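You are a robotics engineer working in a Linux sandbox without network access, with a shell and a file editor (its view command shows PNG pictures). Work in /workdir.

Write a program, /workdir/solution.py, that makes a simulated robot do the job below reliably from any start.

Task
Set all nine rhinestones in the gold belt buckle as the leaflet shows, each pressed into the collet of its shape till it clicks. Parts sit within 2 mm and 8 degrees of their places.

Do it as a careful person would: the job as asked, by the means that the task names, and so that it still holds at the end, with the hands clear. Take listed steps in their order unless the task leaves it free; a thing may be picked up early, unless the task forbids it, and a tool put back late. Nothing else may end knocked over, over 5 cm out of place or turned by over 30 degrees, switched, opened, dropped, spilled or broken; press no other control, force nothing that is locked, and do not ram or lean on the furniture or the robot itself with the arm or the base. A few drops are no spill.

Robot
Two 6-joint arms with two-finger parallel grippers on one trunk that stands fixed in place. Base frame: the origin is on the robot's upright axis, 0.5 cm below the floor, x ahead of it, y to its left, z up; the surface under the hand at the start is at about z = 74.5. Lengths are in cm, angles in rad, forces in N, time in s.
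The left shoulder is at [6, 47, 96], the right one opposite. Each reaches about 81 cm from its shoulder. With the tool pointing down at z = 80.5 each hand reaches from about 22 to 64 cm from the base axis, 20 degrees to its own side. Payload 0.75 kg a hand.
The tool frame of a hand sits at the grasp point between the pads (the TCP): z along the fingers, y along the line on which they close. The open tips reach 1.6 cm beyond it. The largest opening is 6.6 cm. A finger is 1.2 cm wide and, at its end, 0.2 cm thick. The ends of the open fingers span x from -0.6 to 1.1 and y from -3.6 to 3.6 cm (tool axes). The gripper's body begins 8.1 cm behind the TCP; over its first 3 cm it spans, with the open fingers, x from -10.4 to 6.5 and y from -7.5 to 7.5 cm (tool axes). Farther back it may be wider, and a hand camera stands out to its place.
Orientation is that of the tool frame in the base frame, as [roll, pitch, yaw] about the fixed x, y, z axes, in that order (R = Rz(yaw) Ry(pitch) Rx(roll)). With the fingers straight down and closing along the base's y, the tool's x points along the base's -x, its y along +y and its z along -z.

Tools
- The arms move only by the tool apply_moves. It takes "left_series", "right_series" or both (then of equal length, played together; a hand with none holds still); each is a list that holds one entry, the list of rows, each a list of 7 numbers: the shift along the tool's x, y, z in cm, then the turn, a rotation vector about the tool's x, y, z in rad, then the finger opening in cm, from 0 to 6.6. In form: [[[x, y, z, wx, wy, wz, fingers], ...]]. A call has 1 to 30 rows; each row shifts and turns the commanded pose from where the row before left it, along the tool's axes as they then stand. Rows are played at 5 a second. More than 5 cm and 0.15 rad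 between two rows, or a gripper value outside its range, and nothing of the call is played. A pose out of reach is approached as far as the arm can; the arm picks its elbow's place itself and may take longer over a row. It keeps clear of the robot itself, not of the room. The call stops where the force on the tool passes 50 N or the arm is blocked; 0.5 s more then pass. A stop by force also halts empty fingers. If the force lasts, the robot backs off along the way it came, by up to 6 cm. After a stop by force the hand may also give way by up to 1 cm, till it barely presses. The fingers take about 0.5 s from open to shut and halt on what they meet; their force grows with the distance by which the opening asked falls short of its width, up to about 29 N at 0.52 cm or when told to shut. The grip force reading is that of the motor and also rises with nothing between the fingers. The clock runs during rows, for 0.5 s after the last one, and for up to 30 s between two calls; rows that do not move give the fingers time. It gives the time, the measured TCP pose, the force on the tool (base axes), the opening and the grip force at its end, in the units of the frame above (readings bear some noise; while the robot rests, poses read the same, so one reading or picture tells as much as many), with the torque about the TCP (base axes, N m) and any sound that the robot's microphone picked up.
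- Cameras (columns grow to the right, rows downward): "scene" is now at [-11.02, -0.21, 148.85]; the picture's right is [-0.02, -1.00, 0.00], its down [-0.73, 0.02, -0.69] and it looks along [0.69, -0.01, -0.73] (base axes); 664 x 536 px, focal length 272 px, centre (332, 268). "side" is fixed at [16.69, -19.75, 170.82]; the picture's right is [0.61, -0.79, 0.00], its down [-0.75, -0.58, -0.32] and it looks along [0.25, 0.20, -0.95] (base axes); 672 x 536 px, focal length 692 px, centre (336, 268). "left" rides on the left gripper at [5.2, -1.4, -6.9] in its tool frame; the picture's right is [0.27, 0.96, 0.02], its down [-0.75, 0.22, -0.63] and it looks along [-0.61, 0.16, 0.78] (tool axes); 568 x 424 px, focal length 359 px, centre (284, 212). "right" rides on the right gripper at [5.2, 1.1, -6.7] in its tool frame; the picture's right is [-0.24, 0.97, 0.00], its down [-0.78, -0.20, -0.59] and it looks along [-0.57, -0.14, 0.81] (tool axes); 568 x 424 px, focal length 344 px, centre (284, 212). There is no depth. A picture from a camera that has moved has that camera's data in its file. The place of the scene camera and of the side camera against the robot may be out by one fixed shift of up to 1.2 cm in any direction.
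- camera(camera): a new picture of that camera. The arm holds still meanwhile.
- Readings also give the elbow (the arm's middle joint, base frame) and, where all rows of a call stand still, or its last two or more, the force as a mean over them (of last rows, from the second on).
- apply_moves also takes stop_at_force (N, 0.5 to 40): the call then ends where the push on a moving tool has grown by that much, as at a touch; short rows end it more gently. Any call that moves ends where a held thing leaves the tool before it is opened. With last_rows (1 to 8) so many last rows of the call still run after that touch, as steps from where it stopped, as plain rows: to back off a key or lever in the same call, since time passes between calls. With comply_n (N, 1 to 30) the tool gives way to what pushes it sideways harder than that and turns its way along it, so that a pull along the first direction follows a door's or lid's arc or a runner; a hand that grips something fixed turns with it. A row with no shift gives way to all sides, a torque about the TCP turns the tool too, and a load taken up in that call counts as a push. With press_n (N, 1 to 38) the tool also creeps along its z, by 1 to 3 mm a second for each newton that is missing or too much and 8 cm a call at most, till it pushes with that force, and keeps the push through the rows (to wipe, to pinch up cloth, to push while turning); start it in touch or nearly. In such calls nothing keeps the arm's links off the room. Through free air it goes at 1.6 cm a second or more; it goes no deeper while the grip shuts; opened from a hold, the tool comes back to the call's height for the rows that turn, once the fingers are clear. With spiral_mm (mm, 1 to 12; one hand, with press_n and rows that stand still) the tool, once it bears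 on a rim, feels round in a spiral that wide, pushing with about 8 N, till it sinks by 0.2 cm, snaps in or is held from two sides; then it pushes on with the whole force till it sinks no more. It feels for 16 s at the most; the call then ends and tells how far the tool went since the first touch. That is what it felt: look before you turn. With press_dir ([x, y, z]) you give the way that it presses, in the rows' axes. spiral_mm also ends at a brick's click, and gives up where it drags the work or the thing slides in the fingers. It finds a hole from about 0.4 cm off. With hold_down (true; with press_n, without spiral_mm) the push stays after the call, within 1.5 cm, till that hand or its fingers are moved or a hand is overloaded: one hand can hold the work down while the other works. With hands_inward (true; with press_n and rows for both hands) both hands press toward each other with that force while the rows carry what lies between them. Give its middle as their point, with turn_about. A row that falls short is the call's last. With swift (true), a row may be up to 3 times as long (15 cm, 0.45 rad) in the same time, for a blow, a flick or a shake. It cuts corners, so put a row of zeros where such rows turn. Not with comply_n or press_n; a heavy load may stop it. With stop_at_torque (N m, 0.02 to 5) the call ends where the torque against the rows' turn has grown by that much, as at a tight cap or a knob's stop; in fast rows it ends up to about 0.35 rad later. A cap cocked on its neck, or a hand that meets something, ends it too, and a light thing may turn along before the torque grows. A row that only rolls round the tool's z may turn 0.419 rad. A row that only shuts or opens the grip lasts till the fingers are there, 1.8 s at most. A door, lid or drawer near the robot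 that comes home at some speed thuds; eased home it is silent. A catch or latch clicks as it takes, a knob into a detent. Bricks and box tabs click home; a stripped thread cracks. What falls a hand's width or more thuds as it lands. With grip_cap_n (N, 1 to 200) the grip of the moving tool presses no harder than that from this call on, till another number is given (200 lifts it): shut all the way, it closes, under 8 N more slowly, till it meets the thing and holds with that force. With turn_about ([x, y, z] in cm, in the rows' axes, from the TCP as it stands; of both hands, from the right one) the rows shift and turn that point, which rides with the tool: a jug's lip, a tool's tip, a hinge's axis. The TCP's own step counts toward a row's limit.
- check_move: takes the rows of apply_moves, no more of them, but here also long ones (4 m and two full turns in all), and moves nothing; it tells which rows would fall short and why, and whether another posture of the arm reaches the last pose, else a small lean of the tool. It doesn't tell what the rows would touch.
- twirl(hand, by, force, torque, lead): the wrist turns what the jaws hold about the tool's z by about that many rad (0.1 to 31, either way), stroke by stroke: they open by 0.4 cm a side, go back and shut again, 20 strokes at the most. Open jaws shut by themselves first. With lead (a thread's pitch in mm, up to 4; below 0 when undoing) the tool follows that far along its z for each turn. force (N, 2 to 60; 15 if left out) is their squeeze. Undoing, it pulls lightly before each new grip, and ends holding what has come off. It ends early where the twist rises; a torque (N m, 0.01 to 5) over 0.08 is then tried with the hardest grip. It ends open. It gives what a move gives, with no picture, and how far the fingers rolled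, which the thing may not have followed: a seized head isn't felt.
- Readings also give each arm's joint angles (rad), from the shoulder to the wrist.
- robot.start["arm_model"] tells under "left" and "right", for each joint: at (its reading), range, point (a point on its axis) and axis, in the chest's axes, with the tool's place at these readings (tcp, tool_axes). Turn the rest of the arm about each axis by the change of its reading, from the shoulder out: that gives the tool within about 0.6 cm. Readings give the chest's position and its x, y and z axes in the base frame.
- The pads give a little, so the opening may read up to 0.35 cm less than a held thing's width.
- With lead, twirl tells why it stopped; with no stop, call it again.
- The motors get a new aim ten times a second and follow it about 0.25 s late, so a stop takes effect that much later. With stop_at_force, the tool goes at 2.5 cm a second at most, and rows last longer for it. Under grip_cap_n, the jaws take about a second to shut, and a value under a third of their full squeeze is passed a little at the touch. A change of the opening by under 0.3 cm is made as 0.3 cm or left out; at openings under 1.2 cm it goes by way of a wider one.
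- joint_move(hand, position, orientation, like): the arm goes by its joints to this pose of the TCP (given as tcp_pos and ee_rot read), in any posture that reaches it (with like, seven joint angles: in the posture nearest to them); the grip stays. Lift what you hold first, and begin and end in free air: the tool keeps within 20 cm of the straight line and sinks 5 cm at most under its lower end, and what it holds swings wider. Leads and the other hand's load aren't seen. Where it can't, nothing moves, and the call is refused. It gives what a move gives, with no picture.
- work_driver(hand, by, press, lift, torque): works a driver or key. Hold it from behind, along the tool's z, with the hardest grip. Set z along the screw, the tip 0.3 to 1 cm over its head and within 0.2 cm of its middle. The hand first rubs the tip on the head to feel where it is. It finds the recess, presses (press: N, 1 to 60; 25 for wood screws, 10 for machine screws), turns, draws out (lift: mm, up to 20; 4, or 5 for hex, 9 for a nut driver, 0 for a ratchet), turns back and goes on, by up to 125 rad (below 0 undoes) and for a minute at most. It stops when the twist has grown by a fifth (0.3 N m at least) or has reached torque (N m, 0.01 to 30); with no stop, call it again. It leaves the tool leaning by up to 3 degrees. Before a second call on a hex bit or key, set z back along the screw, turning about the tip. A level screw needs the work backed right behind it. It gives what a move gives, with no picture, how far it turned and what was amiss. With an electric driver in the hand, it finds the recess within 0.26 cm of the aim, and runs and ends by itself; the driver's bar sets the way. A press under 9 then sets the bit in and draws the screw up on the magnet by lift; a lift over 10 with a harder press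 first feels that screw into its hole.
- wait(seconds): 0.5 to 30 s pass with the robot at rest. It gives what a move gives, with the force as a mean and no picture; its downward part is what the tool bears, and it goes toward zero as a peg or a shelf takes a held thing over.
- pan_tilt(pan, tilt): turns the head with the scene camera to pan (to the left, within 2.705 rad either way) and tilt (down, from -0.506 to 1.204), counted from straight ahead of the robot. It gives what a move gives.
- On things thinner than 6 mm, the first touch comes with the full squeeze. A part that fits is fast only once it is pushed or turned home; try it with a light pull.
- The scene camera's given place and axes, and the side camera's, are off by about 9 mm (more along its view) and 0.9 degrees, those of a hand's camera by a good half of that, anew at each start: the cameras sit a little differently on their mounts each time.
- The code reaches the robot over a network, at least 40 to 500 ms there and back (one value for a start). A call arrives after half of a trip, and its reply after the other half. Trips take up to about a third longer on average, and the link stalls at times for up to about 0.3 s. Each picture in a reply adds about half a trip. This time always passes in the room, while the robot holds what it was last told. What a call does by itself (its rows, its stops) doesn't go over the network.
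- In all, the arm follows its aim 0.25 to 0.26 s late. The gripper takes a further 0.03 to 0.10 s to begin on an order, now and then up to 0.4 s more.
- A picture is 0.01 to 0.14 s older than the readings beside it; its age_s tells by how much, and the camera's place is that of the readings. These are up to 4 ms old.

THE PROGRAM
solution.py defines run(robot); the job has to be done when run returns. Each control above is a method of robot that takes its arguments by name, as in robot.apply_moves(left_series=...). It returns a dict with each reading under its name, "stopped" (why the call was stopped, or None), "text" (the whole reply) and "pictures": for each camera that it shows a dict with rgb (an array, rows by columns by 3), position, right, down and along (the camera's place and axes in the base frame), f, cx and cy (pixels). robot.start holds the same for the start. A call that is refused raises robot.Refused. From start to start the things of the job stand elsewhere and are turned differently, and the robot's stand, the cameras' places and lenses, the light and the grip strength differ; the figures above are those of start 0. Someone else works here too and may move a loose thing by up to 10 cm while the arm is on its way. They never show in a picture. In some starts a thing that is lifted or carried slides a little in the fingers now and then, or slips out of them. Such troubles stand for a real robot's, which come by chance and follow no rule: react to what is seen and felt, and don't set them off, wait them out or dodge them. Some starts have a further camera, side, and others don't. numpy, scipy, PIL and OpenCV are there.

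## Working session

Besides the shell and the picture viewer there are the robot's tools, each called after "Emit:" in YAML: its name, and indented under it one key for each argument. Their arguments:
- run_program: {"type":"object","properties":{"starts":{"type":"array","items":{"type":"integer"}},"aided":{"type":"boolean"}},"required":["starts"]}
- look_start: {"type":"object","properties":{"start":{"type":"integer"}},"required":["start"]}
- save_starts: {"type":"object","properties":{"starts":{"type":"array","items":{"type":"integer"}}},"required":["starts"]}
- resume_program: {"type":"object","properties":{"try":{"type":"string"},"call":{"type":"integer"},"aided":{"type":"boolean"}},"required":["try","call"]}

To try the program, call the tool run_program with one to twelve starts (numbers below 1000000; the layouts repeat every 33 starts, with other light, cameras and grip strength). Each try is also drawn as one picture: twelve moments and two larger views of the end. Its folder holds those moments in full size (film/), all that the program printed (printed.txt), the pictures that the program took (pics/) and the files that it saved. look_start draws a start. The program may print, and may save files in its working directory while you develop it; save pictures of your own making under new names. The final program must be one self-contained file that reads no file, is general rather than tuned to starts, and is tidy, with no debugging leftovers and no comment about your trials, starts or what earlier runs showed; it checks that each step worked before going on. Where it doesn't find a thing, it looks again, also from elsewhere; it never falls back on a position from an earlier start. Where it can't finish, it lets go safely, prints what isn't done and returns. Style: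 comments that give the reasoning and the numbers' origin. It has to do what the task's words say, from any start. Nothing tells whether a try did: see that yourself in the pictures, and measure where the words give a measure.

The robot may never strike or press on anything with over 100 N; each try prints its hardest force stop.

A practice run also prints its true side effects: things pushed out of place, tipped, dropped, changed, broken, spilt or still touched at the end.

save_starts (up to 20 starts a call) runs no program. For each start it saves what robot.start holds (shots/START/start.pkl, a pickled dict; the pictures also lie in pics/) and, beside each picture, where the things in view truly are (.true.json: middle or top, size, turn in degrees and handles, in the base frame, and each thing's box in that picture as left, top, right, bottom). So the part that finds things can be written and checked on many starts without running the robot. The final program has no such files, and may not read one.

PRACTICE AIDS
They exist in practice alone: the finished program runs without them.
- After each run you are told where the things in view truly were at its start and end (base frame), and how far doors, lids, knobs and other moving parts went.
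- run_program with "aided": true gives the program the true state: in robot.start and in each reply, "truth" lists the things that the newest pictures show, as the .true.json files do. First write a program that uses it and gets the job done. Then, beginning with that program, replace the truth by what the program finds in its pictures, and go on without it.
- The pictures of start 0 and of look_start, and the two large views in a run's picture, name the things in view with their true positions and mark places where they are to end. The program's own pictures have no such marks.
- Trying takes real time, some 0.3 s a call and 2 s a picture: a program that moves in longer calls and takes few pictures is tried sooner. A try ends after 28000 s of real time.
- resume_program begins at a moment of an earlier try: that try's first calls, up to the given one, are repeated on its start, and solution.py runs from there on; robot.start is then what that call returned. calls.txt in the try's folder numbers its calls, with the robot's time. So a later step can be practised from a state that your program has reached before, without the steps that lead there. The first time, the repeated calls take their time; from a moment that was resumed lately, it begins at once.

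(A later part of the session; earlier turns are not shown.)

```bash
cd /workdir && cat src/80_job.py
```

```text
# ---------------------------------------------------------------------------
# The job
# ---------------------------------------------------------------------------

DOWN = np.array([0.0, 0.0, -1.0])


class Job:
    def __init__(self, robot):
        self.robot = robot
        self.arms = [Arm(robot, side) for side in SHOULDER]
        self.bench = None

    # ----- getting about

    def travel(self, arm, tool, opening):
        corners = route(self.bench, arm, tool, max(arm.opening, opening)) if self.bench else [arm.solve(tool)]
        if opening > arm.grip:  # the fingers open only once they are clear
            arm.through(corners[:1])
        arm.grip = opening
        arm.through(corners)

    def park(self, arm):
        """Takes a hand high up in front of its shoulder, out of the view and the other's way."""
        if not arm.parked:
            self.travel(arm, shift(30, 0.9 * SHOULDER[arm.side][1], 105) @ pointing(np.pi, 0), arm.grip)
            arm.reset_aim()
            arm.parked = True

    def go(self, arm, tool, opening):
        for other in self.arms:
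            if other is not arm:
                self.park(other)
        arm.parked = False
        self.travel(arm, tool, opening)

    def nearest_arm(self, point):
        return min(self.arms, key=lambda arm: apart(point, SHOULDER[arm.side]) + 3 * arm.parked)

    def photograph(self, arm):
        picture = arm.photograph()
        for stone in self.bench.filled.values():
            picture.hide(carry(stone.pose, 1.05 * self.bench.scale * stone.kind.corners))
        return picture

    def look_at(self, arm, point, distance, slant=0.0, off=DOWN, stone=None):
        """A picture of point, looking as nearly as can be at the angle slant to the direction off."""
        def cost(tool, q, direction):
            return (8 * abs(np.arccos(direction @ off * 0.9999) - slant) + 0.5 * np.linalg.norm(q - arm.joints)
                    + (stone.staleness(tool) if stone else 0))

        for tool in viewpoints(self.bench, arm, point, distance, cost, stone):
            if stone:
                stone.tried.append(tool)
            self.go(arm, tool, OPEN)
            return self.photograph(arm)
        raise Setback("there is no view of the place")

    # ----- finding the buckle, and the arms' errors

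    def find_bench(self):
        for arm in self.arms:
            self.park(arm)
        for pan, tilt in ((0, 0.9), (0.3, 0.8), (-0.3, 0.8), (0, 1.05)):
            self.robot.pan_tilt(pan=pan, tilt=tilt)
            data = self.robot.camera(camera="scene")["pictures"]["scene"]
            picture = Picture(data, colour_cast(data["rgb"]))
            buckle = spot_buckle(picture, 74.0 + FACE_HEIGHT)  # the table's stated height, good to 1 cm
            if buckle is not None:
                self.bench = Bench(buckle, spot_leaflet(picture, buckle))
                log("bench", buckle[:3, 3], self.bench.leaflet[:3, 3], np.degrees(yaw_of(self.bench.leaflet)))  #DEV
                return
        raise Setback("the buckle isn't to be seen")

    def locate_buckle(self, picture):
        """The buckle's pose in a picture that shows all of it; None if it can't be measured."""
        bench = self.bench
        for guess in (bench.buckle, spot_buckle(picture, bench.centre[2])):
            if guess is not None:
                guess = lock_on_buckle(picture, guess, bench.scale)
                pose = fit_buckle(picture, guess, bench.scale, [1] * 3 + [0.1] * 3, 40)
                if pose is not None:
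                    return pose
        return None

    def view_buckle(self, arm, views):
        """Takes a picture of the buckle, and calibrates anew if it could be measured."""
        bench = self.bench
        picture = arm.photograph()
        pose = self.locate_buckle(picture)
        if pose is not None:
            seen = inverse(picture.pose) @ pose
            seen[:3, 3] /= bench.scale
            views.append((arm, arm.joints, seen))
            bench.buckle, bench.scale, misses = calibrate(self.arms, views, bench.buckle)
            log("calibrated", len(views), bench.buckle[:3, 3], bench.scale, misses.round(2))  #DEV

    def measure_arms(self):
        """Views the buckle with each hand from ten postures, each as unlike the others as can be."""
        bench, views, tried = self.bench, [], []

        def cost(_, q, direction):
            novelty = min((np.linalg.norm((q - other) * [1, 1, 1, 1, 1, 0.5]) for other in tried), default=0)
            shows_walls = 0.45 < np.arccos(direction @ DOWN) < 0.95
            return 0.08 * np.linalg.norm(q - arm.joints) - novelty + 10 * (not shows_walls or abs(q[3]) > 1.5)

        for arm in sorted(self.arms, key=lambda arm: -apart(bench.centre, SHOULDER[arm.side])):
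            tried.clear()
            # The first view is from far off: till then the hand may be 3 cm from where it is read.
            for distance in [21] + [15, 18] * 8:
                tool = next(viewpoints(bench, arm, bench.centre, distance, cost), None)
                if tool is not None:
                    tried.append(arm.solve(tool))
                    self.go(arm, tool, OPEN)
                    self.view_buckle(arm, views)
                if sum(view[0] is arm for view in views) == 10:
                    break
            log("arm", arm.side, np.degrees(arm.offsets), arm.mount[:3, 3])  #DEV
            if sum(view[0] is arm for view in views) < 4:
                raise Setback(f"the {arm.side} camera couldn't measure the buckle")

    def refit_buckle(self, picture):
        """Mends the buckle's place from a near picture: it has 1 mm of play in its block."""
        bench = self.bench
        pose = fit_buckle(picture, bench.buckle, bench.scale, [0.15, 0.15, 0.05, 0.005, 0.005, 0.015], 14)
        log("  refit", pose if pose is None else as_vector(inverse(bench.buckle) @ pose))  #DEV
        if pose is not None:
            bench.move_buckle(pose)

    # ----- finding the stones

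    def note_stones(self, picture):
        """Adds to the loose stones whatever has a stone's colour and about its size."""
        bench = self.bench
        for kind in KINDS:
            for pixels in blobs(picture, kind, bench.centre[2]):
                point = picture.on_level(pixels.mean(0), bench.centre[2] + MIDDLE[2])
                if not bench.on_block(point):
                    point = picture.on_level(pixels.mean(0), bench.table + 0.9)  # between table and board
                size = len(pixels) / picture.pixels_per_cm(point) ** 2 / kind.area
                solid = len(pixels) > 0.7 * cv2.contourArea(cv2.convexHull(pixels))
                drawn = bench.behind_page(picture.pose[:3, 3], point)
                if size < 0.45 or not solid or drawn or apart(point, bench.centre) > 46:
                    continue
                if not any(stone.kind is kind and apart(stone.middle, point) < 1.5 for stone in bench.loose):
                    bench.loose.append(Stone(kind, point))
                    log("noted", kind.name, point, size)  #DEV

    def search(self, point, slant=0.0):
        """Notes the stones round a point of the table; the picture covers 40 by 20 cm."""
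        point = np.array([max(point[0], 30), point[1], self.bench.table + 3.5])
        try:
            self.note_stones(self.look_at(self.nearest_arm(point), point, 24, slant))
        except Setback as setback:
            print("Left out a view:", setback)

    def survey(self, rows=(26, 9, -9, -26), slant=0.0):
        """Looks over the table round the buckle, along rows that far to its side."""
        side = 1 if self.arms[1].parked else -1
        for row, y in enumerate(rows):
            for x in (-15, -1, 11)[::(-1) ** row]:
                self.search(self.bench.centre + [x, side * y, 0], slant)

    def sight(self, picture, stone, within):
        """The picture and the outline of the patch of a stone's colour that is
        nearest to where it should show; None if there is none within that many cm."""
        bench = self.bench
        if stone.middle[2] < bench.centre[2] and not bench.on_block(stone.middle):
            picture.hide(carry(bench.buckle, at_height(mirrored(*BLOCK * bench.scale), 0)))
        scale = picture.pixels_per_cm(stone.middle)
        expected = picture.project(stone.middle)
        found = [(np.linalg.norm(pixels.mean(0) - expected) / scale, pixels)
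                 for pixels in blobs(picture, stone.kind, stone.middle[2])
                 if len(pixels) > 0.3 * stone.kind.area * scale ** 2]
        off, pixels = min(found, key=lambda patch: patch[0], default=(np.inf, None))
        outline = outline_of(picture, pixels) if off < within else []
        dev_sight(picture, stone, outline)  #DEV
        return (picture, outline) if len(outline) >= 12 else None

    def measure_stone(self, arm, stone):
        """Finds how a loose stone lies, from above and from the side."""
        bench, name = self.bench, stone.kind.name
        picture = self.look_at(arm, stone.middle, 14, stone=stone)
        above = self.sight(picture, stone, 3.0)
        if not above:
            bench.loose.remove(stone)
            self.search(stone.middle)
            raise Setback(f"the {name} stone isn't where it was")
        pixel = above[1].mean(0)
        stone.pose = shift(*picture.on_level(pixel, stone.middle[2]) - stone.middle) @ stone.pose
        # Its neighbours' places matter to the grip, so they are taken anew from this near picture.
        bench.loose = [other for other in bench.loose
                       if other is stone or other.doubts or apart(other.middle, stone.middle) > 4.5]
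        self.note_stones(picture)
        slant = 0.75 if bench.on_block(stone.middle) else 1.0  # on the buckle, its neighbours would hide it
        aside = self.sight(self.look_at(arm, stone.middle, 14, slant, picture.rays(pixel), stone), stone, 3.0)
        if not aside:
            raise Setback(f"the {name} stone doesn't show from the side")
        if bench.on_block(stone.middle):
            self.refit_buckle(aside[0])
        stone.place, pose = self.collet_under(stone, [above, aside])
        if stone.place is None:
            pose, misfit = fit_lying_stone(stone.kind, bench.scale, [above, aside])
            dev_fit(self, "measure", stone.kind, pose, [above, aside], misfit)  #DEV
            if misfit > (1.8 if bench.on_block(stone.middle) else 1.2):  # off the gold, stones fit to half a pixel
                stone.doubts += 1
                raise Setback(f"what looked like a {name} stone shows another shape")
        stone.pose, stone.measured, stone.genuine = pose, True, True
        bench.note_boards(picture, stone)
        if bench.boards: log("boards", [((b[:3, 3] - stone.middle) @ b[:3, 0] - 2, np.degrees(yaw_of(b))) for b, _ in bench.boards])  #DEV
        bench.loose = [other for other in bench.loose if other is stone or apart(other.middle, stone.middle) > 1.1]

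    def collet_under(self, stone, sights):
        """The place of the free collet in which a stone lies, and the stone's pose; else two Nones.
        Mirrored gold blurs its outline and feigns tilts, so it is only asked if it could lie flat there."""
        bench = self.bench
        for place in bench.free_places(stone.kind):
            seat = bench.collet(place) @ shift(z=PROUD)
            if apart(crossing(sights), seat[:3, 3]) < 0.7:
                pose, misfit = fit_stone(stone.kind, bench.scale, sights, seat, [0.15] * 3 + [0, 0, 0.1], slack=1.0)
                x, y, z, _, _, turn = as_vector(inverse(seat) @ pose)
                dev_fit(self, "seated", stone.kind, pose, sights, misfit)  #DEV
                log("in collet", x, y, z, turn, misfit)  #DEV
                if misfit < 1.6 and np.hypot(x, y) < 0.27 and z < 0.4 and (abs(turn) < 0.2 or stone.kind.round):
                    return place, pose
        return None, None

    # ----- moving a stone

    def take(self, arm, stone, grip):
        """Shuts the fingers on a loose stone. Gives the tool's goal there."""
        bench, goal = self.bench, grip.tool
        stone.tried += [goal, goal @ about(2, np.pi)]
        self.go(arm, arm.over(goal, HOVER), grip.opening)
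        arm.settle(shift(z=1.4) @ goal, 0.1, 0.15)
        # A last look, unless the block or a finger is in the way: someone may have moved it.
        picture = self.photograph(arm)
        if (bench.in_sight(picture.pose[:3, 3], stone.middle, stone)
                and not sample(picture.hidden, picture.project([stone.middle]), 0).any()):
            sight = self.sight(picture, stone, 0.8)
            if not sight:
                raise Setback(f"the {stone.kind.name} stone isn't under the fingers")
            pose, misfit = fit_stone(stone.kind, bench.scale, [sight], stone.pose, [0.1, 0.1, 0.02, 0, 0, 0.02])
            dev_fit(self, "before", stone.kind, pose, [sight], misfit)  #DEV
            if misfit < 1.2:
                goal, stone.pose = pose @ inverse(stone.pose) @ goal, pose
        trim = arm.trim
        arm.approach(goal, 0.1, 0.08, 3)
        arm.trim = trim  # down here the fingers may have rubbed on something
        if arm.miss(goal)[2] > max(0.2, grip.depth - 0.5):
            stone.barred.append(goal[:3, 1])
            arm.lift(goal)
            raise Setback("a finger met something beside the stone")
        arm.set_grip(0.0)
        log("gripped", arm.opening, grip.width, grip.depth, arm.miss(goal), arm.force, arm.joints)  #DEV
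        if not arm.holding or arm.opening > grip.width + 0.25:
            arm.set_grip(grip.opening)
            arm.lift(goal)
            raise Setback("the fingers didn't shut on the stone alone")
        return goal

    def move(self, arm, stone, grip, deliver):
        """Takes a stone, has deliver(held) bring it down somewhere, and lets go. held is its pose
        in the tool's axes; deliver gives it back mended. If that fails, the stone is put back."""
        origin = self.take(arm, stone, grip)
        held = inverse(arm.tool) @ stone.pose
        held[1, 3] -= carry(held, MIDDLE)[1]  # the fingers centre it
        self.bench.loose.remove(stone)
        try:
            arm.lift(origin)
            self.check_hold(arm)
            held = deliver(held)
            stone.tried, stone.barred, stone.presses = [], [], 0
        except Setback:
            self.put_back(arm, origin)
            raise
        finally:
            if arm.holding:
                stone.pose = arm.tool @ held
                arm.set_grip(arm.opening + grip.opening - grip.width)
            else:  # it fell: it is to be sought under the hand
                x, y, _ = tip = carry(arm.tool, TIP)
                stone.pose = shift(x, y, self.bench.centre[2] if self.bench.on_block(tip) else self.bench.table)
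            stone.measured = False
            self.bench.loose.append(stone)
        arm.lift(arm.tool)

    @staticmethod
    def check_hold(arm):
        if not arm.holding:
            raise Setback("the stone slipped out of the fingers")

    def lower(self, arm, goal):
        self.go(arm, arm.over(goal, HOVER), 0.0)
        self.check_hold(arm)
        arm.land(goal, 0.8, 0.3)

    def put_back(self, arm, origin):
        try:
            self.check_hold(arm)
            self.lower(arm, origin)
        except Setback:
            if arm.holding:
                arm.put_down(self.bench.table)

    def measure_held(self, arm, stone, held, picture):
        """The held stone's pose in the tool's axes: it may have slid or turned between the pads."""
        stone.pose = arm.tool @ held
        sight = self.sight(picture, stone, 1.5)
        if not sight:
            return held
        # One picture hardly tells depth and tilt, so these are left free only where less doesn't fit.
        gripped, best = stone.pose, np.inf
        for spread, good in (([0.2, 0.05, 0.03, 0.01, 0.02, 0.02], 1.0), ([0.3, 0.05, 0.3, 0.01, 0.02, 0.02], 1.5),
                             ([0.3, 0.05, 0.3, 0.02, 0.2, 0.1], 0.0)):
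            pose, misfit = fit_stone(stone.kind, self.bench.scale, [sight], gripped, spread, axes=arm.tool[:3, :3])
            dev_fit(self, "held", stone.kind, pose, [sight], misfit)  #DEV
            if misfit < 0.55 * best:
                stone.pose, best = pose, misfit
            if best < good:
                break
        log("  moved in hand", as_vector(inverse(gripped) @ stone.pose))  #DEV
        return inverse(arm.tool) @ stone.pose

    def insert(self, arm, stone, grip, place, turn):
        """Brings a stone into the mouth of a collet; let go, it finds its way down to rest."""
        bench = self.bench

        def goal(held):
            return bench.collet(place) @ about(2, turn) @ shift(z=PROUD) @ inverse(held)

        def deliver(held):
            self.go(arm, arm.over(goal(held), HOVER), 0.0)
            self.check_hold(arm)
            arm.settle(shift(z=1.0) @ goal(held), 0.1, 0.15)
            picture = self.photograph(arm)
            held = self.measure_held(arm, stone, held, picture)
            self.refit_buckle(picture)
            if strain(bench, arm, goal(held), arm.opening, stone) > 12:
                raise Setback("the stone has turned too far in the fingers")
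            arm.land(goal(held), 0.35, 0.05)
            log("landed", arm.miss(goal(held)), arm.force)  #DEV
            dev_truth(self, arm, stone, bench.collet(place))  #DEV
            return held

        arm.clicked = False
        self.move(arm, stone, grip, deliver)
        self.note_click(arm, stone, place)

    def relay(self, arm, stone, grip, turn, spot):
        """Lays a stone down at spot, with the tool turned so."""
        def deliver(held):
            placed = carry(turn @ held, stone.kind.corners * self.bench.scale)
            fingers = carry(turn, np.r_[finger(arm.opening, 1), finger(arm.opening, -1)])
            lowest = min(placed[:, 2].min(), fingers[:, 2].min() - 0.2)
            self.lower(arm, shift(*spot - [*placed.mean(0)[:2], lowest]) @ turn)
            return held

        self.move(arm, stone, grip, deliver)
        stone.relays += 1

    # ----- pressing a stone home

    def note_click(self, arm, stone, place):
        if arm.clicked and stone in self.bench.loose:
            stone.pose, stone.measured = self.bench.collet(place), True
            self.bench.loose.remove(stone)
            self.bench.filled[place] = stone
            log("CLICK", stone.kind.name, place)  #DEV

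    def press(self, stone, place):
        """Presses on the very middle of a stone's top: 3 mm off it, the stone cants and jams."""
        bench = self.bench
        cost, arm, turn = plan_pressing(bench, self.arms, stone)
        log("pressing", arm.side, cost, np.degrees(np.pi - tilt_of(turn)))  #DEV
        corner = low_corner(turn, 0.1)

        def goal():
            top = carry(bench.collet(place), [0, 0, PROUD + STONE_HEIGHT * bench.scale])
            return shift(*top) @ turn @ shift(*-corner)

        arm.clicked = False
        stone.presses += 1
        stone.tried.append(goal())
        self.go(arm, arm.over(goal(), HOVER), 0.0)
        arm.settle(shift(z=1.2) @ goal(), 0.15, 0.2)
        self.refit_buckle(self.photograph(arm))
        arm.land(goal(), 0.35, 0.05)
        arm.press(goal(), corner)
        self.note_click(arm, stone, place)
        arm.lift(goal())
        dev_truth(self, arm, stone, bench.collet(place))  #DEV
        if place not in bench.filled:
            raise Setback(f"the {stone.kind.name} stone didn't click")

    def inspect(self):
        """Looks at the whole buckle. A collet that shows its bare floor counts as
        free again; a stone that may have been heard to come loose is pressed anew."""
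        bench = self.bench
        picture = self.look_at(self.nearest_arm(bench.centre), bench.centre + [0, 0, STONE_HEIGHT], 15, 0.5)
        pose = self.locate_buckle(picture)
        log("inspect", pose if pose is None else as_vector(inverse(bench.buckle) @ pose))  #DEV
        if pose is not None:
            bench.move_buckle(pose)
        pops = [arm.pops.pop() for arm in self.arms for _ in list(arm.pops)]
        for place, stone in list(bench.filled.items()):
            pixels = picture.project(stone.middle + at_height(0.3 * circle(20), 0.0))
            gold, own = (sample(mask, pixels, 0).sum() for mask in (picture.gold(), picture.coloured(*stone.kind.colour)))
            log("  shows", stone.kind.name, place, gold, own)  #DEV
            if gold > own + 5:
                del bench.filled[place]
            elif any(apart(pop, stone.middle) < 4 for pop in pops):
                self.press(stone, place)

    # ----- the whole

    def advance(self, stone):
        """Takes a loose stone one step on from how it lies now: presses it home,
        or puts it into a collet, or lays it where it can be taken better."""
        bench, arm = self.bench, self.nearest_arm(stone.middle)
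        self.measure_stone(arm, stone)
        if stone.place is not None and stone.presses < 3:
            self.press(stone, stone.place)
            return
        if stone.place is None and tilt_of(stone.pose) < 0.1:
            plan = plan_setting(bench, self.arms, stone)
            bearable = 3 + 2 * stone.relays
            if plan[0] < bearable and plan[1] is not arm:  # each arm is most exact by its own camera
                arm = plan[1]
                self.measure_stone(arm, stone)
                plan = plan_setting(bench, [arm], stone)
            log("direct", plan[0], plan[1].side, plan[3], "lean", np.degrees(np.arcsin(plan[2].tool[2, 0])))  #DEV
            if plan[0] < bearable and tilt_of(stone.pose) < 0.1:
                self.insert(arm, stone, *plan[2:])
                return
        spot = bench.relay_spot(stone)
        cost, arm, grip, turn = min((plan_relay(bench, arm, stone, spot) for arm in self.arms), key=lambda plan: plan[0])
        if cost > 60:
            raise Setback(f"the {stone.kind.name} stone can't be reached")
        self.relay(arm, stone, grip, turn, spot)

    def set_all(self, kind):
        """Fills a kind's collets, nearest stones first: beads like them lie at the work next door."""
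        bench, steps = self.bench, 0
        while bench.free_places(kind) and steps < 24:
            steps += 1
            stones = [stone for stone in bench.loose if stone.kind is kind and stone.doubts < 4]
            if not stones or steps % 9 == 0:
                attempt(self.inspect)
                self.survey((36, 18, 0, -18, -36), 0.15 * (steps % 4))
                for stone in bench.loose:
                    stone.doubts = min(stone.doubts, 2)
                continue
            begun = [stone for stone in stones if stone.genuine and bench.on_block(stone.middle)]
            stone = min(begun or stones, key=lambda stone: apart(stone.middle, bench.centre) + 8 * stone.doubts)
            log("== advance", kind.name, stone.middle, "t", _S["t"])  #DEV
            if not attempt(self.advance, stone):
                stone.doubts += 1
            if stone in bench.filled.values():
                steps = 0

    def work(self):
        if any(attempt(self.find_bench) and attempt(self.measure_arms) for _ in range(3)):
            self.survey()
            for kind in KINDS * 2:  # the second round is for what the first has left
                if self.bench.free_places(kind):
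                    self.set_all(kind)
                    attempt(self.inspect)

    def finish(self):
        for arm in self.arms:
            if not attempt(self.park, arm):
                arm.send(arm.rows_to(shift(z=10) @ arm.aim))
        for kind in KINDS:
            missing = len(self.bench.free_places(kind) if self.bench else kind.places)
            if missing:
                print(f"Not done: {missing} of the {kind.name} stones")


def attempt(step, *arguments):
    """Runs a step and tells whether it worked. A fit to a useless picture raises ValueError."""
    try:
        step(*arguments)
    except (Setback, ValueError) as setback:
        print("Setback:", setback)
        if isinstance(setback, ValueError): log(_tb.format_exc())  #DEV
        return False
    return True


def run(robot):
    job = Job(robot)
    try:
        job.work()
    finally:
        job.finish()
```

```bash
cd /workdir && cat src/60_arm.py src/70_bench.py
```

```text
# ---------------------------------------------------------------------------
# An arm. Its joints are soft and have friction, so each order is the wanted
# angle plus what the joint will trail by (from orders against readings).
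# ---------------------------------------------------------------------------

FRICTION = np.array([0.005, 0.014, 0.007, 0.006, 0.006, 0.005])
STIFFNESS = np.array([100.0, 220.0, 170.0, 60.0, 80.0, 30.0])  # N m per rad
JOINT_ENDS = np.array([[-3.04, -1.8, 0.33, -3.04, 0.1, -3.04], [3.04, 1.218, 3.1, 3.04, 2.19, 3.04]])
OPEN = 6.6
HOVER = 3.5  # the height from which a hand comes down to its work
MOUNT_SPREAD = [0.4] * 3 + [0.01] * 3  # the stated errors of a hand camera's place
JOINT_SPREAD = [0.02] * 3 + [0.05] * 3  # of a joint's zero: the tool is 2 to 6 degrees off in all


class Setback(Exception):
    """A step didn't work out; the job looks again and goes on from what it sees."""


def leeway(q):
    """How far the joints are from the ends of their use: the elbow stays bent, and the
    wrist away from straight. The shoulder's end is what limits the reach on the table."""
    if q is None:
        return -1.0
    return min(1.21 - q[1], q[2] - 0.5, 2.3 - abs(q[3]), q[4] - 0.25, 2.1 - q[4], 2.97 - abs(q[5]))


class Arm:
    def __init__(self, robot, side):
        self.robot, self.side = robot, side
        self.clicked = False  # a stone's click was heard since this was last cleared
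        self.pops = []  # where the fingers were when a stone was heard to come loose
        self.offsets = np.zeros(6)  # true joint angles minus read ones
        self.read(robot.start)
        self.aim = forward(side, self.joints)  # the pose last ordered
        self.grip = OPEN  # the opening last ordered
        self.trim = np.array([0, 0.005, -0.007, 0, 0, 0])  # what descents need besides; it is learnt as they go
        self.casts = []
        self.given_mount = inverse(self.aim) @ Picture(robot.camera(camera=side)["pictures"][side], 1).pose
        self.mount = self.given_mount
        self.parked = False

    def read(self, reply):
        pose = shift(*reply[self.side + "_tcp_pos"])
        pose[:3, :3] = Rotation.from_euler("xyz", reply[self.side + "_ee_rot"]).as_matrix()
        self.joints = joints_for(self.side, pose)
        self.opening = reply[self.side + "_opening"]
        self.force = np.array(reply.get(self.side + "_mean force", reply[self.side + "_contact_force"]))
        self.reply = reply
        self.listen(reply)
        dev_read(self, reply)  #DEV

    def listen(self, reply):
        self.clicked |= "snap" in str(reply.get("heard"))
        if "pop" in str(reply.get("heard")):
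            self.pops.append(carry(self.tool, TIP))

    def tool_at(self, q):
        return forward(self.side, q + self.offsets)

    @property
    def tool(self):
        return self.tool_at(self.joints)

    def solve(self, tool):
        """The joint readings at which the tool truly has that pose; None if too far."""
        q = joints_for(self.side, tool)
        return None if q is None else q - self.offsets

    def sag(self, q):
        """The part of the arm's weight that its motors don't make up for."""
        wrist = carry(forward(self.side, q), [0, 0, -HAND])
        return np.array([0, -0.027 * apart(wrist, SHOULDER[self.side]) / 55, -0.006, 0, -0.002, 0])

    def rows_to(self, goal):
        """Rows from the last order to goal. The robot rounds them, so the same
        rounding is made here, and what it leaves over goes into the next row."""
        way = as_vector(inverse(self.aim) @ goal)
        rows = []
        for left in range(1 + int(max(np.linalg.norm(way[:3]) / 4.9, np.linalg.norm(way[3:]) / 0.145)), 0, -1):
            step = as_vector(inverse(self.aim) @ goal) / left
            step = np.r_[step[:3].round(2), step[3:].round(3)]
            self.aim = self.aim @ as_pose(step)
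            rows.append([*step.tolist(), round(float(self.grip), 2)])
        return rows

    def send(self, rows, **options):
        """Plays rows; tells why they were stopped, if they were."""
        for first in range(0, len(rows), 30):
            try:
                self.read(self.robot.apply_moves(**{self.side + "_series": [rows[first:first + 30]]}, **options))
            except self.robot.Refused as refusal:
                return str(refusal)
            if self.reply["stopped"]:
                return self.reply["stopped"]
        return None

    def order(self, angles):
        """Orders joint angles, one set a row, and lets the arm come to rest."""
        poses = [forward(self.side, np.clip(q + self.sag(q), *JOINT_ENDS)) for q in [*angles, angles[-1], angles[-1]]]
        stopped = self.send([row for pose in poses for row in self.rows_to(pose)])
        dev_order(self, angles)  #DEV
        if stopped:
            # It isn't known how far the rows got: go up, and order a pose outright.
            self.aim = forward(self.side, self.joints)
            self.send(self.rows_to(shift(z=7) @ self.aim))
            self.reset_aim()
            raise Setback(f"the {self.side} arm stopped: {stopped}")

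    def reset_aim(self):
        """Rows only add to the robot's aim; a joint move sets it, so it is known again."""
        try:
            self.read(self.robot.joint_move(
                hand=self.side, position=self.aim[:3, 3].tolist(), like=self.reply[self.side + "_joint angles"],
                orientation=Rotation.from_matrix(self.aim[:3, :3]).as_euler("xyz").tolist()))
        except self.robot.Refused as refusal:
            print(f"The {self.side} arm goes on from the aim that it has: {refusal}")

    def between(self, a, b):
        """Joint angles from a to b, at 2.5 cm and 0.12 rad a row: gentle on a held stone."""
        way = np.linalg.norm((self.tool_at(a) - self.tool_at(b))[:3, 3])
        return np.linspace(a, b, 2 + int(max(way / 2.5, np.linalg.norm(b - a) / 0.12)))[1:]

    def through(self, corners):
        """Moves through sets of joint angles, pausing at each, as the arm follows 0.25 s late."""
        angles = []
        for a, b in zip([self.joints, *corners], corners):
            if np.abs(b - a).max() > 0.015:
                leg = self.between(a, b) + FRICTION * np.clip((b - a) / 0.004, -1, 1)
                angles += [*leg, leg[-1]]
        if angles:
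            self.order(angles)

        self.grip = opening
        rows = [[0, 0, 0, 0, 0, 0, round(float(opening), 2)]] * 4  # the fingers may start 0.5 s late
        if self.send(rows):
            self.aim = forward(self.side, self.joints)

    @property
    def holding(self):
        return self.grip == 0 and self.opening > 0.7

    def over(self, goal, height):
        """The tool pose with the fingertips straight over their place at goal. The hand
        swings about the tips on the way, 2 degrees a cm, so that every joint slides one
        way all through a descent: then friction holds each back alike every time."""
        tip = carry(goal, TIP)
        frame = shift(*tip) @ about(2, np.arctan2(*(tip - SHOULDER[self.side])[1::-1]))
        return frame @ as_pose(np.array([0, 0, 1, 0.02, -0.025, 0]) * height) @ inverse(frame) @ goal

    def angles_over(self, goal, height):
        q = self.solve(self.over(goal, height))
        if leeway(q) < -0.1:
            raise Setback("the place is out of reach")
        return q

    def drag(self, goal):
        return FRICTION * np.sign(self.angles_over(goal, 0) - self.angles_over(goal, 1))

    def descend(self, goal, heights):
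        """Goes down through heights over goal; first up, if the hand is under the first."""
        line = [self.angles_over(goal, height) + self.trim for height in heights]
        angles = [q + self.drag(goal) for q in line]
        if self.miss(goal)[2] < heights[0] - 0.5:
            angles = [line[0] - self.drag(goal)] * 3 + angles
        self.order(angles)

    def lift(self, goal):
        self.through([self.angles_over(goal, HOVER)])

    def miss(self, goal):
        return carry(self.tool, TIP) - carry(goal, TIP)

    def approach(self, goal, aside, above, attempts):
        """Repeats a descent, mending its orders, till it ends that near to goal.
        Tells whether the way was free: in the air, friction reads as 4 N at most."""
        trim = self.trim
        for attempt in range(attempts):
            self.descend(goal, [1.5, 1.0, 0.5, 0.0])
            miss = self.miss(goal)
            log("  settle", attempt, miss, (self.trim * 1000).round(), self.force[2])  #DEV
            if miss[2] > 0.2 and self.force[2] > 7:
                self.trim = trim
                return False
            if np.hypot(*miss[:2]) < aside * (1 + 0.15 * attempt) and abs(miss[2]) < above:
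                break
            # Descents scatter by 0.04 cm, so a small miss is mended only by half.
            gain = 0.9 if np.linalg.norm(miss) > 0.15 else 0.5
            self.trim = np.clip(self.trim + gain * (self.angles_over(goal, 0) - self.joints), -0.025, 0.025)
        return True

    def settle(self, goal, aside, above):
        """Comes to rest at a goal in the air."""
        if not self.approach(goal, aside, above, 6):
            self.lift(goal)
            raise Setback(f"the {self.side} hand met something on its way down")

    def land(self, goal, height, aside):
        """Settles at height over goal and goes on to 0.1 cm under it: a touch of about 1 N.
        A joint that sticks on this last bit throws the fingers aside; then it is done anew."""
        above = shift(z=height) @ goal
        for allowance in (0.06, 0.08, 0.1):
            self.settle(above, aside, 0.1)
            self.descend(above, np.linspace(0, -height - 0.1, 4)[1:])
            log("  touch", self.miss(goal), self.force[2])  #DEV
            if np.hypot(*self.miss(goal)[:2]) < aside + allowance:
                return

    def put_down(self, level):
        """Lowers the fingers right where they are, till they touch or reach level."""
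        self.send(self.rows_to(shift(z=level - carry(self.tool, TIP)[2]) @ self.aim), stop_at_force=8)
        self.aim = forward(self.side, self.joints)

    def torques(self, point, force):
        """The joint torques (N m) with which the hand exerts force at point."""
        local = carry(inverse(self.tool), point)
        moved = np.array([carry(self.tool_at(self.joints + turn), local) for turn in 1e-4 * np.eye(6)])
        return (moved - point) @ force / 1e-4 / 100

    def press(self, goal, corner):
        """Having landed at goal, presses straight down with a corner of the fingers, a little harder at
        a time, till a click is heard or the arm's 50 N stop is near. A lower order alone would push
        sideways as hard as down, so each joint is wound up by its own share of the load."""
        slack = self.joints + self.drag(goal) / 2 + self.trim
        per_newton = self.torques(carry(self.tool, corner), [0, 0, -1]) / STIFFNESS
        for force in [*range(5, 32, 3), *range(32, 50, 2)]:
            self.order([slack + force * per_newton])
            log("  press", force, self.force, carry(self.tool, corner) - carry(goal, corner))  #DEV
            slid = apart(carry(self.tool, corner), carry(goal, corner)) > 0.5
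            if self.clicked or slid or np.linalg.norm(self.force) > 43:
                break
        self.order([slack + share * force * per_newton for share in (0.6, 0.3, 0.0)])

    def photograph(self):
        reply = self.robot.camera(camera=self.side)
        self.listen(reply)
        data = reply["pictures"][self.side]
        self.casts.append(colour_cast(data["rgb"]))
        picture = Picture(data, np.median(self.casts, axis=0).astype(np.float32))
        picture.pose = self.tool @ self.mount
        for sign in (-1, 1):
            picture.hide(carry(self.tool, finger(self.opening, sign)))
        dev_photo(self, picture, data)  #DEV
        return picture


def calibrate(arms, views, buckle):
    """Finds the joints' zeros and the cameras' mounts with which all views agree on one
    level buckle, and sets them. views: [(arm, joint readings, the pose of a buckle of
    scale 1 in the camera's axes)]. Gives the buckle's pose and scale, and each view's miss."""
    spread = np.array((JOINT_SPREAD + MOUNT_SPREAD) * len(arms) + [3, 3, 3, 0.1, 0.03])

    def unpack(x):
        x = x * spread
        parts = {arm: (p[:6], as_pose(p[6:]) @ arm.given_mount) for arm, p in zip(arms, x[:-5].reshape(-1, 12))}
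        return parts, buckle @ shift(*x[-5:-2]) @ about(2, x[-2]), 1 + x[-1]

    def misses(x):
        parts, pose, scale = unpack(x)
        return np.array([as_vector(inverse(pose) @ forward(arm.side, joints + parts[arm][0]) @ parts[arm][1]
                                   @ shift(*(scale - 1) * seen[:3, 3]) @ seen) * [1, 1, 1, 10, 10, 10]
                         for arm, joints, seen in views])

    # A view is good to about 0.04 cm and 0.004 rad.
    x = least_squares(lambda x: np.r_[misses(x).ravel() / 0.04, x], np.zeros(len(spread)),
                      loss="soft_l1", f_scale=1.5, ftol=1e-5).x
    parts, pose, scale = unpack(x)
    for arm in arms:
        arm.offsets, arm.mount = parts[arm]
    return pose, scale, np.linalg.norm(misses(x), axis=1)


# ---------------------------------------------------------------------------
# What is known of the bench, and ways and views that keep clear of it
# ---------------------------------------------------------------------------

HEADINGS = np.radians(np.arange(0, 360, 15))


class Stone:
    def __init__(self, kind, middle):
        self.kind, self.pose = kind, shift(*middle - MIDDLE)
        self.genuine = False  # it has shown a stone's shape, not just its colour
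        self.measured = False  # else only its place is known, roughly
        self.place = None  # of the collet in which it lies
        self.doubts = 0  # grows when it can't be taken or doesn't look like a stone
        self.relays = 0  # how often it was laid down to be taken anew
        self.presses = 0  # how often it was pressed in vain where it lies
        self.tried = []  # the tool poses from which it was viewed, gripped or pressed there
        self.barred = []  # the fingers' closing directions with which one met something there

    @property
    def middle(self):
        return carry(self.pose, MIDDLE)

    def staleness(self, tool):
        """A cost on poses within about 2 cm and 0.4 rad of tried ones, so that tries differ."""
        return sum(2 * np.exp(-(((tool - tried) / [0.6, 0.6, 0.6, 2]) ** 2).sum()) for tried in self.tried)

    def hindrance(self, tool):
        """A cost on closing within about 35 degrees of a barred direction, as at a board's edge."""
        return sum(5 * (tool[:3, 1] @ direction) ** 6 for direction in self.barred)


class Bench:
    def __init__(self, buckle, leaflet):
        self.buckle, self.scale = buckle, 1.0
        self.leaflet = shift(*-buckle[:3, 3]) @ leaflet  # from the buckle: the scene camera's error drops out
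< truncated lines 309-318 >
...def table(self):
        return self.centre[2] - FACE_HEIGHT * self.scale

    @property
    def page(self):
        """The pose of the leaflet's face, at the middle of its foot."""
        return shift(*self.centre) @ self.leaflet @ about(0, LEAFLET_SLOPE)

    def behind_page(self, eye, point):
        eye, point = carry(inverse(self.page), [eye, point])
        return point[2] < -0.2 and abs(eye[0] + (point[0] - eye[0]) * eye[2] / (eye[2] - point[2])) < 23

    def collet(self, place):
        return self.buckle @ shift(*np.multiply(place, self.scale))

    def move_buckle(self, pose):
        """Takes a newly seen pose for the buckle's; it stays level and as high as it was."""
        leaflet = shift(*self.centre) @ self.leaflet
        self.buckle = shift(*pose[:2, 3], self.centre[2]) @ about(2, yaw_of(pose))
        self.leaflet = shift(*-self.centre) @ leaflet
        for place, stone in self.filled.items():
            stone.pose = self.collet(place)

    def free_places(self, kind):
        return [place for place in kind.places if place not in self.filled]

    def on_block(self, points, margin=0.0):
        return (np.abs(carry(inverse(self.buckle), points)[..., :2]) < BLOCK * self.scale + margin).all(-1)

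    def note_boards(self, picture, stone):
        """Finds the boards within 3 cm of a stone in a picture from above: they are of wood, and
        the table is grey. Each becomes a box that faces the stone from the board's nearest point."""
        step, frame = 0.05, shift(*stone.middle[:2], self.table + BOARD / 2)
        picture.hide(carry(stone.pose, stone.kind.corners * self.scale))
        for pixels in [pixels for kind in KINDS for pixels in blobs(picture, kind, stone.middle[2])]:
            picture.hide_patch(pixels)
        wood = picture.plan(picture.coloured(26, 37, 0.12, levels=6) & ~picture.hidden, frame, (3, 3), step) > 0.5
        wood &= ~self.on_block(carry(frame, at_height(np.indices(wood.shape).T * step - 3, 0)), 0.3)
        wood = cv2.morphologyEx(wood.astype(np.uint8), cv2.MORPH_OPEN, disc(1))
        self.boards = []
        for contour in cv2.findContours(wood, cv2.RETR_EXTERNAL, cv2.CHAIN_APPROX_NONE)[0]:
            patch = cv2.fillConvexPoly(np.zeros_like(wood), cv2.convexHull(contour), 1)
            points = np.argwhere(patch)[:, ::-1] * step - 3
            # The nearest point lies in the direction in which the whole patch is farthest off.
            distances = (points @ circle(120).T).min(0)
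            if np.ptp(points, axis=0).max() > 1.2 and distances.max() > 0.3:
                facing = about(2, np.arctan2(*circle(120)[distances.argmax(), ::-1]))
                self.boards.append((frame @ facing @ shift(distances.max() + 2, 0, BOARD / 2), (2, 3)))

    def gap(self, points, but=None):
        """The least distance of points from the things on the table; below zero inside one.
        Each thing is a box, given by its top face's pose and half sides."""
        boxes = [(self.buckle, BLOCK * self.scale),
                 (self.buckle @ shift(z=WALL / 2), CUTS.max((0, 1))[:2] * self.scale),
                 (self.page @ shift(0, 15, 1), (23, 16)), *self.boards,
                 (shift(z=85), (20, 100)),  # the robot's own stand
                 (shift(*self.centre + [0, -82, 18]), (40, 30))]  # the bead stems of the work next door
        low, high = points.min(0) - 4, points.max(0) + 4
        for stone in [*self.loose, *self.filled.values()]:
            middle = stone.middle
            if stone is not but and (low < middle).all() and (middle < high).all():
                half = stone.kind.foot.max(0) * self.scale
                boxes.append((shift(*middle + [0, 0, STONE_HEIGHT] - MIDDLE) @ about(2, yaw_of(stone.pose)),
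                              half if stone.measured and tilt_of(stone.pose) < 0.3 else half.max()))
        local = np.concatenate([(points - top[:3, 3]) @ top[:3, :3] for top, _ in boxes])
        halves = np.repeat([half * np.ones(2) for _, half in boxes], len(points), axis=0)
        x, y, z = *(np.abs(local[:, :2]) - halves).T, local[:, 2]
        outside = np.sqrt(np.maximum(x, 0) ** 2 + np.maximum(y, 0) ** 2 + np.maximum(z, 0) ** 2)
        return (outside + np.minimum(np.maximum(np.maximum(x, y), z), 0)).min()

    def clearance(self, tool, opening, but=None):
        """The hand's gap; its body keeps 0.3 cm more. The body also stays over the stones'
        boards and, beyond 28 cm from the buckle, over the beads next door."""
        body = carry(tool, BODY)
        floor = self.table + np.where(apart(body.T, self.centre) < 28, BOARD, 3.2)
        return min(self.gap(carry(tool, np.r_[finger(opening, 1), finger(opening, -1)]), but),
                   min(self.gap(body, but), (body[:, 2] - floor).min()) - 0.3)

    def in_sight(self, eye, point, but=None):
        return self.gap(point + unit(eye - point) * np.arange(1.5, 14.0, 0.4)[:, None], but) > 0.5

    def relay_spot(self, but):
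        """The place in front of the block, between the boards, that is farthest from other stones."""
        others = [stone.middle for stone in self.loose if stone is not but]
        spots = carry(self.buckle, [(u, v, -FACE_HEIGHT * self.scale)
                                    for u in (0, -2, 2, -4, 4) for v in (-13, -11, -15)])
        return max(spots, key=lambda spot: min([5] + [apart(spot, other) for other in others]))


def route(bench, arm, goal, opening):
    """Joint angles to go through: up, across and down to the tool pose goal. It goes as low as
    is clear, so that a stone that slips hasn't far to fall, and back from the leaflet if need be."""
    ends = [arm.joints, arm.solve(goal)]
    if ends[1] is None:
        raise Setback("the place is out of reach")

    def raised(q, level, back):
        tool = arm.tool_at(q)
        moved = arm.solve(shift(-back, 0, max(0, bench.table + level - tool[2, 3])) @ tool)
        return None if moved is None else np.r_[moved[:5], q[5]]

    def clear(q):
        tool = arm.tool_at(q)  # 3.3 cm is over anything loose that hasn't been seen
        return carry(tool, TIP)[2] > bench.table + 3.3 and bench.clearance(tool, opening) > 1.3

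    for level, back in sorted(itertools.product((0, 6, 8, 10, 13, 16, 20, 25, 31), (0, 5, 10)), key=sum):
        corners = [raised(ends[0], level, 0), raised(ends[0], level, back),
                   raised(ends[1], level, back), raised(ends[1], level, 0)]
        if min(map(leeway, corners)) > -0.07 and all(
                clear(q) for a, b in zip(corners, corners[1:]) for q in [a, *arm.between(a, b)]):
            return [*corners, ends[1]]
    raise Setback("there is no clear way")


def viewpoints(bench, arm, point, distance, cost, but=None):
    """The tool poses from which the hand's camera sees point over its open fingers, from distance or
    a little farther, the cheapest first. cost takes the pose, its joint angles and the view's direction."""
    ray = arm.mount[:3, :3] @ unit(np.array([0.0, -0.17, 1.0]))
    views = []
    for angles in itertools.product(HEADINGS, np.arange(-0.75, 0.95, 0.15), np.arange(-0.6, 0.7, 0.3)):
        aimed = shift(*point) @ pointing(*angles)
        for farther in (0, 3, 7):
            tool = aimed @ shift(*-(arm.mount[:3, 3] + (distance + farther) * ray))
            q = arm.solve(tool)
            if leeway(q) > 0.07:
                views.append((cost(tool, q, tool[:3, :3] @ ray) + 0.25 * farther + angles[2] ** 2, tool))
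    for _, tool in sorted(views, key=lambda view: view[0]):
        if (carry(tool, finger(OPEN, np.sign(-tool[2, 1])))[:, 2].min() > bench.table + 3.3
                and bench.clearance(tool, OPEN) > 1.5 and bench.in_sight(carry(tool, arm.mount[:3, 3]), point, but)):
            yield tool


# ---------------------------------------------------------------------------
# Choosing grips. Costs weigh risks against each other: about 1 is a small
# one, and from 3 on it is better to lay the stone down and take it anew.
# ---------------------------------------------------------------------------


def strain(bench, arm, tool, opening, but):
    """The cost of working at a tool pose: it grows within 0.15 rad of a
    joint's end and within 0.6 cm of anything, and steeply beyond."""
    room = leeway(arm.solve(tool))
    if room > -0.05:
        room = min(room, leeway(arm.solve(arm.over(tool, HOVER))) + 0.03)
    if room <= -0.05:
        return 100 - 100 * room
    gap = bench.clearance(tool, opening, but)
    return (np.interp(room, [-0.05, 0, 0.15], [21, 0.9, 0])
            + np.interp(gap, [-2, -0.15, 0, 0.12, 0.25, 0.6], [200, 14, 2.6, 1, 0.3, 0]))


def low_corner(turn, full=0.44):
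    """The point of the fingers' end that leads the way down: its lower corner once
    the end slopes by full, else a point between that and its middle."""
    return TIP - [0.475 * np.clip(turn[2, 0] / full, -1, 1), 0, 0]


class Grip:
    """The hand on a stone that lies at pose, turned as pointing() tells. The fingers' ends are
    along from the stone's middle and raised over the ground; open, they have spare room.
    depth tells how far the higher of the two ends reaches down from the stone's top."""

    def __init__(self, bench, kind, pose, heading, lean, roll=0.0, along=0.0, raised=0.25, spare=0.9):
        turn, level = pointing(heading, lean, roll), about(2, heading)
        corners = carry(level.T @ pose, kind.corners * bench.scale)
        low, high = corners.min(0), corners.max(0)
        self.width = (high[1] - low[1]) / np.cos(roll)
        self.opening = self.width + spare
        x, y, z = (low + high) / 2
        # On the buckle the fingers stay over the collets' walls: shut on one, they would lift it all.
        lowest = max(low[2] + raised, (bench.centre[2] + WALL + 0.17) * bench.on_block(pose[:3, 3]))
        slope = self.width / 2 * abs(np.sin(roll))
        z = max(lowest + slope, z - 0.6)
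        self.depth = high[2] - z - slope
        self.tool = shift(*carry(level, [x + along, y, z])) @ turn @ shift(*-low_corner(turn))

    def cost(self, bench, arm, stone):
        return (strain(bench, arm, self.tool, self.opening, stone)
                + stone.staleness(self.tool) + stone.hindrance(self.tool))


def plan_setting(bench, arms, stone):
    """The cheapest way to take a flat-lying stone by two opposite sides and to put it into
    a free collet with the same grip: (cost, arm, grip, the collet's place, the turn in it)."""
    kind, plans = stone.kind, []
    others = [other.middle for other in bench.loose if other.genuine and other is not stone]
    places = [place for place in bench.free_places(kind)
              if all(apart(other, bench.collet(place)[:3, 3]) > 1.8 for other in others)]
    if not places:
        raise Setback(f"something lies on the {kind.name} stone's collet")

    def taking(arm, angle, lean, turn):
        grip = Grip(bench, kind, stone.pose, yaw_of(stone.pose) + angle + turn + np.pi / 2, lean)
        return grip.cost(bench, arm, stone), turn, grip

    def putting(arm, angle, lean, turn, place):
        pose = bench.collet(place) @ shift(z=PROUD)
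        grip = Grip(bench, kind, pose, yaw_of(pose) + angle + turn + np.pi / 2, lean)
        return strain(bench, arm, grip.tool, grip.opening, stone), turn, place

    for arm, (angle, cost, _), lean in itertools.product(arms, kind.faces, np.radians(np.arange(-42, 43, 6))):
        take, taken, grip = min(taking(arm, angle, lean, turn) for turn in kind.turns)
        put, laid, place = min(putting(arm, angle, lean, turn, place) for turn in kind.turns for place in places)
        # Leaning, a finger lies on the stone with only a corner.
        plans.append((take + put + cost + 3 * (lean - 0.1) ** 2, arm, grip, place, laid - taken))
    return min(plans, key=lambda plan: plan[0])


def plan_relay(bench, arm, stone, spot):
    """The cheapest way to fetch a stone to spot with any grip at all, and to lay it down there
    as nearly on its back as can be: (cost, arm, grip, the tool's turn for laying it down)."""
    kind = stone.kind
    turns, laying = [], []
    for heading, lean, roll in itertools.product(HEADINGS, np.arange(-0.75, 0.8, 0.125), (-0.25, 0, 0.25)):
        turns.append(pointing(heading, lean, roll))
        tool = shift(*spot + [0, 0, 0.2]) @ turns[-1] @ shift(*-low_corner(turns[-1]))
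        laying.append(strain(bench, arm, tool, 3.5, stone) + lean ** 2 + 10 * roll ** 2)
    upward, laying = np.array(turns)[:, 2, :3], np.array(laying)
    sides = [(about(2, angle + turn)[:3, 0], *rest) for angle, *rest in kind.faces for turn in kind.turns]
    sides.append((np.array([0.0, 0.0, 1.0]), 0.5, 0.5))  # top and back

    def rated(x):
        _, lean, roll, along, raised, spare = x
        grip = Grip(bench, kind, stone.pose, *x)
        held = grip.tool[:3, :3].T @ stone.pose[:3, :3]
        # Let go, a stone falls on its back from 35 degrees of tilt, and on its face from 105.
        costs = laying + np.interp(np.degrees(np.arccos(np.clip(upward @ held[:, 2], -1, 1))),
                                   [0, 22, 40, 95, 115], [0, 0.7, 12, 13, 25])
        skew = min(cost + 3 * (np.arccos(min(abs(held[1] @ normal), 1)) / askew) ** 2 for normal, cost, askew in sides)
        hold = lean ** 2 + 10 * roll ** 2 + 10 * along ** 2 + 6 * (raised - 0.1) ** 2 + 6 * (spare - 0.9) ** 2
        # The top 0.4 cm of a stone slope: a finger that reaches no deeper shoots it away.
        shallow = 50 * max(0.0, 0.6 - grip.depth) ** 2
        return grip.cost(bench, arm, stone) + skew + hold + shallow + costs.min(), arm, grip, turns[costs.argmin()]

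    def total(x):
        return rated(x)[0]

    grid = itertools.product(HEADINGS, np.arange(-0.8, 0.9, 0.16), np.arange(-0.6, 0.7, 0.3), [0], [0.15], [0.8])
    bounds = [(-1, 7), (-0.95, 0.95), (-0.75, 0.75), (-0.5, 0.5), (0.05, 0.6), (0.45, 0.9)]
    steps = np.r_[np.zeros((1, 6)), 0.08 * np.eye(6)]
    found = [minimize(total, x, method="Nelder-Mead", bounds=bounds,
                      options={"initial_simplex": x + steps, "maxfev": 400}).x for x in sorted(grid, key=total)[:4]]
    log("relay", arm.side, [(round(total(x), 1), x.round(2)) for x in found])  #DEV
    return rated(min(found, key=total))


def plan_pressing(bench, arms, stone):
    """The cheapest (cost, arm, tool's turn) to press on a stone's top with the shut fingers. They
    lean, so that it is known which corner bears, and the shoulder keeps 0.1 rad to wind up."""
    top, plans = stone.middle + [0, 0, STONE_HEIGHT] - MIDDLE, []
    for arm, heading, lean in itertools.product(arms, HEADINGS, np.arange(0.25, 0.8, 0.08)):
        turn = pointing(heading, lean)
        tool = shift(*top) @ turn @ shift(*-low_corner(turn, 0.1))
        cost = strain(bench, arm, tool, 0.0, stone) + stone.staleness(tool) + 3 * lean ** 2
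        plans.append((cost + 30 * max(0.0, arm.solve(tool)[1] - 1.1) if cost < 100 else cost, arm, turn))
    return min(plans, key=lambda plan: plan[0])
```

```bash
cd /workdir && ls runs/021_start37 | head -30; grep -E "==|PRINT|CLICK" runs/021_start37/log.txt | head -50
```

```text
calls.txt
film
film.png
log.pkl
log.txt
pics
printed.txt
solution.py
tiles0.png
tiles1.png
tiles2.png
tiles3.png
tiles4.png
tiles5.png
tiles6.png
[84] == advance oblong red [37.765 23.169 74.668] t 216.7
[108] == advance oblong red [50.581  7.608 77.144] t 269.7
[126] CLICK oblong red (0, 0)
[130] == advance square green [41.388  9.783 74.668] t 304.5
[153] == advance square green [50.427 11.124 77.086] t 350.2
[171] CLICK square green (-3.519, 0)
[173] == advance square green [ 48.451 -17.469  74.668] t 383.4
[196] == advance square green [50.775  4.195 77.215] t 439.2
[218] CLICK square green (3.519, 0)
[222] == advance pointed purple [54.124 -1.615 76.979] t 489.9
[227] PRINT Setback: the pointed purple stone doesn't show from the side
[227] == advance pointed purple [33.646 14.837 74.668] t 502.4
[250] == advance pointed purple [50.57  14.086 77.22 ] t 554.2
[269] CLICK pointed purple (-6.5625, 0)
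[271] == advance pointed purple [54.941 -2.792 76.979] t 591.1
[293] == advance pointed purple [37.65   7.532 74.339] t 648.0
[323] == advance pointed purple [50.781  1.172 77.245] t 714.4
[348] PRINT Setback: the left arm stopped: stopped in row 3 (left hand): the force on the tool passed its limit at 50 N (the readings are from after the stop); the commanded pose is now the measured one
[348] == advance pointed purple [50.787  1.259 77.316] t 759.5
[382] PRINT Setback: the pointed purple stone didn't click
[382] == advance pointed purple [50.739  1.245 77.078] t 815.9
[413] PRINT Setback: the pointed purple stone didn't click
[450] == advance pointed purple [50.867  1.214 77.191] t 933.1
[467] PRINT Setback: the left arm stopped: stopped in row 5 (left hand): the held thing left the tool; the commanded pose is now the measured one
[467] == advance pointed purple [45.833  1.715 76.979] t 972.9
[471] PRINT Setback: the pointed purple stone isn't where it was
[505] == advance pointed purple [49.545  1.233 76.979] t 1037.7
[525] == advance pointed purple [52.326 14.435 76.979] t 1087.8
[547] == advance pointed purple [38.02   9.647 74.73 ] t 1138.8
[580] == advance pointed purple [49.44   1.165 77.025] t 1211.2
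[608] PRINT Setback: the pointed purple stone didn't click
[608] == advance pointed purple [49.433  1.324 76.859] t 1257.6
[635] PRINT Setback: the pointed purple stone didn't click
[635] == advance pointed purple [49.39   1.335 76.882] t 1299.4
[666] PRINT Setback: the pointed purple stone didn't click
[666] == advance pointed purple [49.38   1.354 76.835] t 1351.3
[682] PRINT Setback: the fingers didn't shut on the stone alone
[682] == advance pointed purple [36.55  13.733 74.668] t 1388.5
[686] PRINT Setback: something lies on the pointed purple stone's collet
[737] == advance pointed purple [49.303  1.409 76.831] t 1489.9
[741] PRINT Setback: the pointed purple stone isn't where it was
[741] == advance pointed purple [48.946  6.26  76.979] t 1497.3
[762] == advance pointed purple [39.892  9.41  74.418] t 1551.7
[788] == advance pointed purple [49.442  1.216 77.147] t 1606.9
[818] PRINT Setback: the pointed purple stone didn't click
[818] == advance pointed purple [49.48   1.206 76.846] t 1654.5
[845] PRINT Setback: the pointed purple stone didn't click
[845] == advance pointed purple [49.427  1.259 76.913] t 1697.1
[879] PRINT Setback: the pointed purple stone didn't click
[883] == advance round pink [60.051  5.657 74.668] t 1767.1
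```

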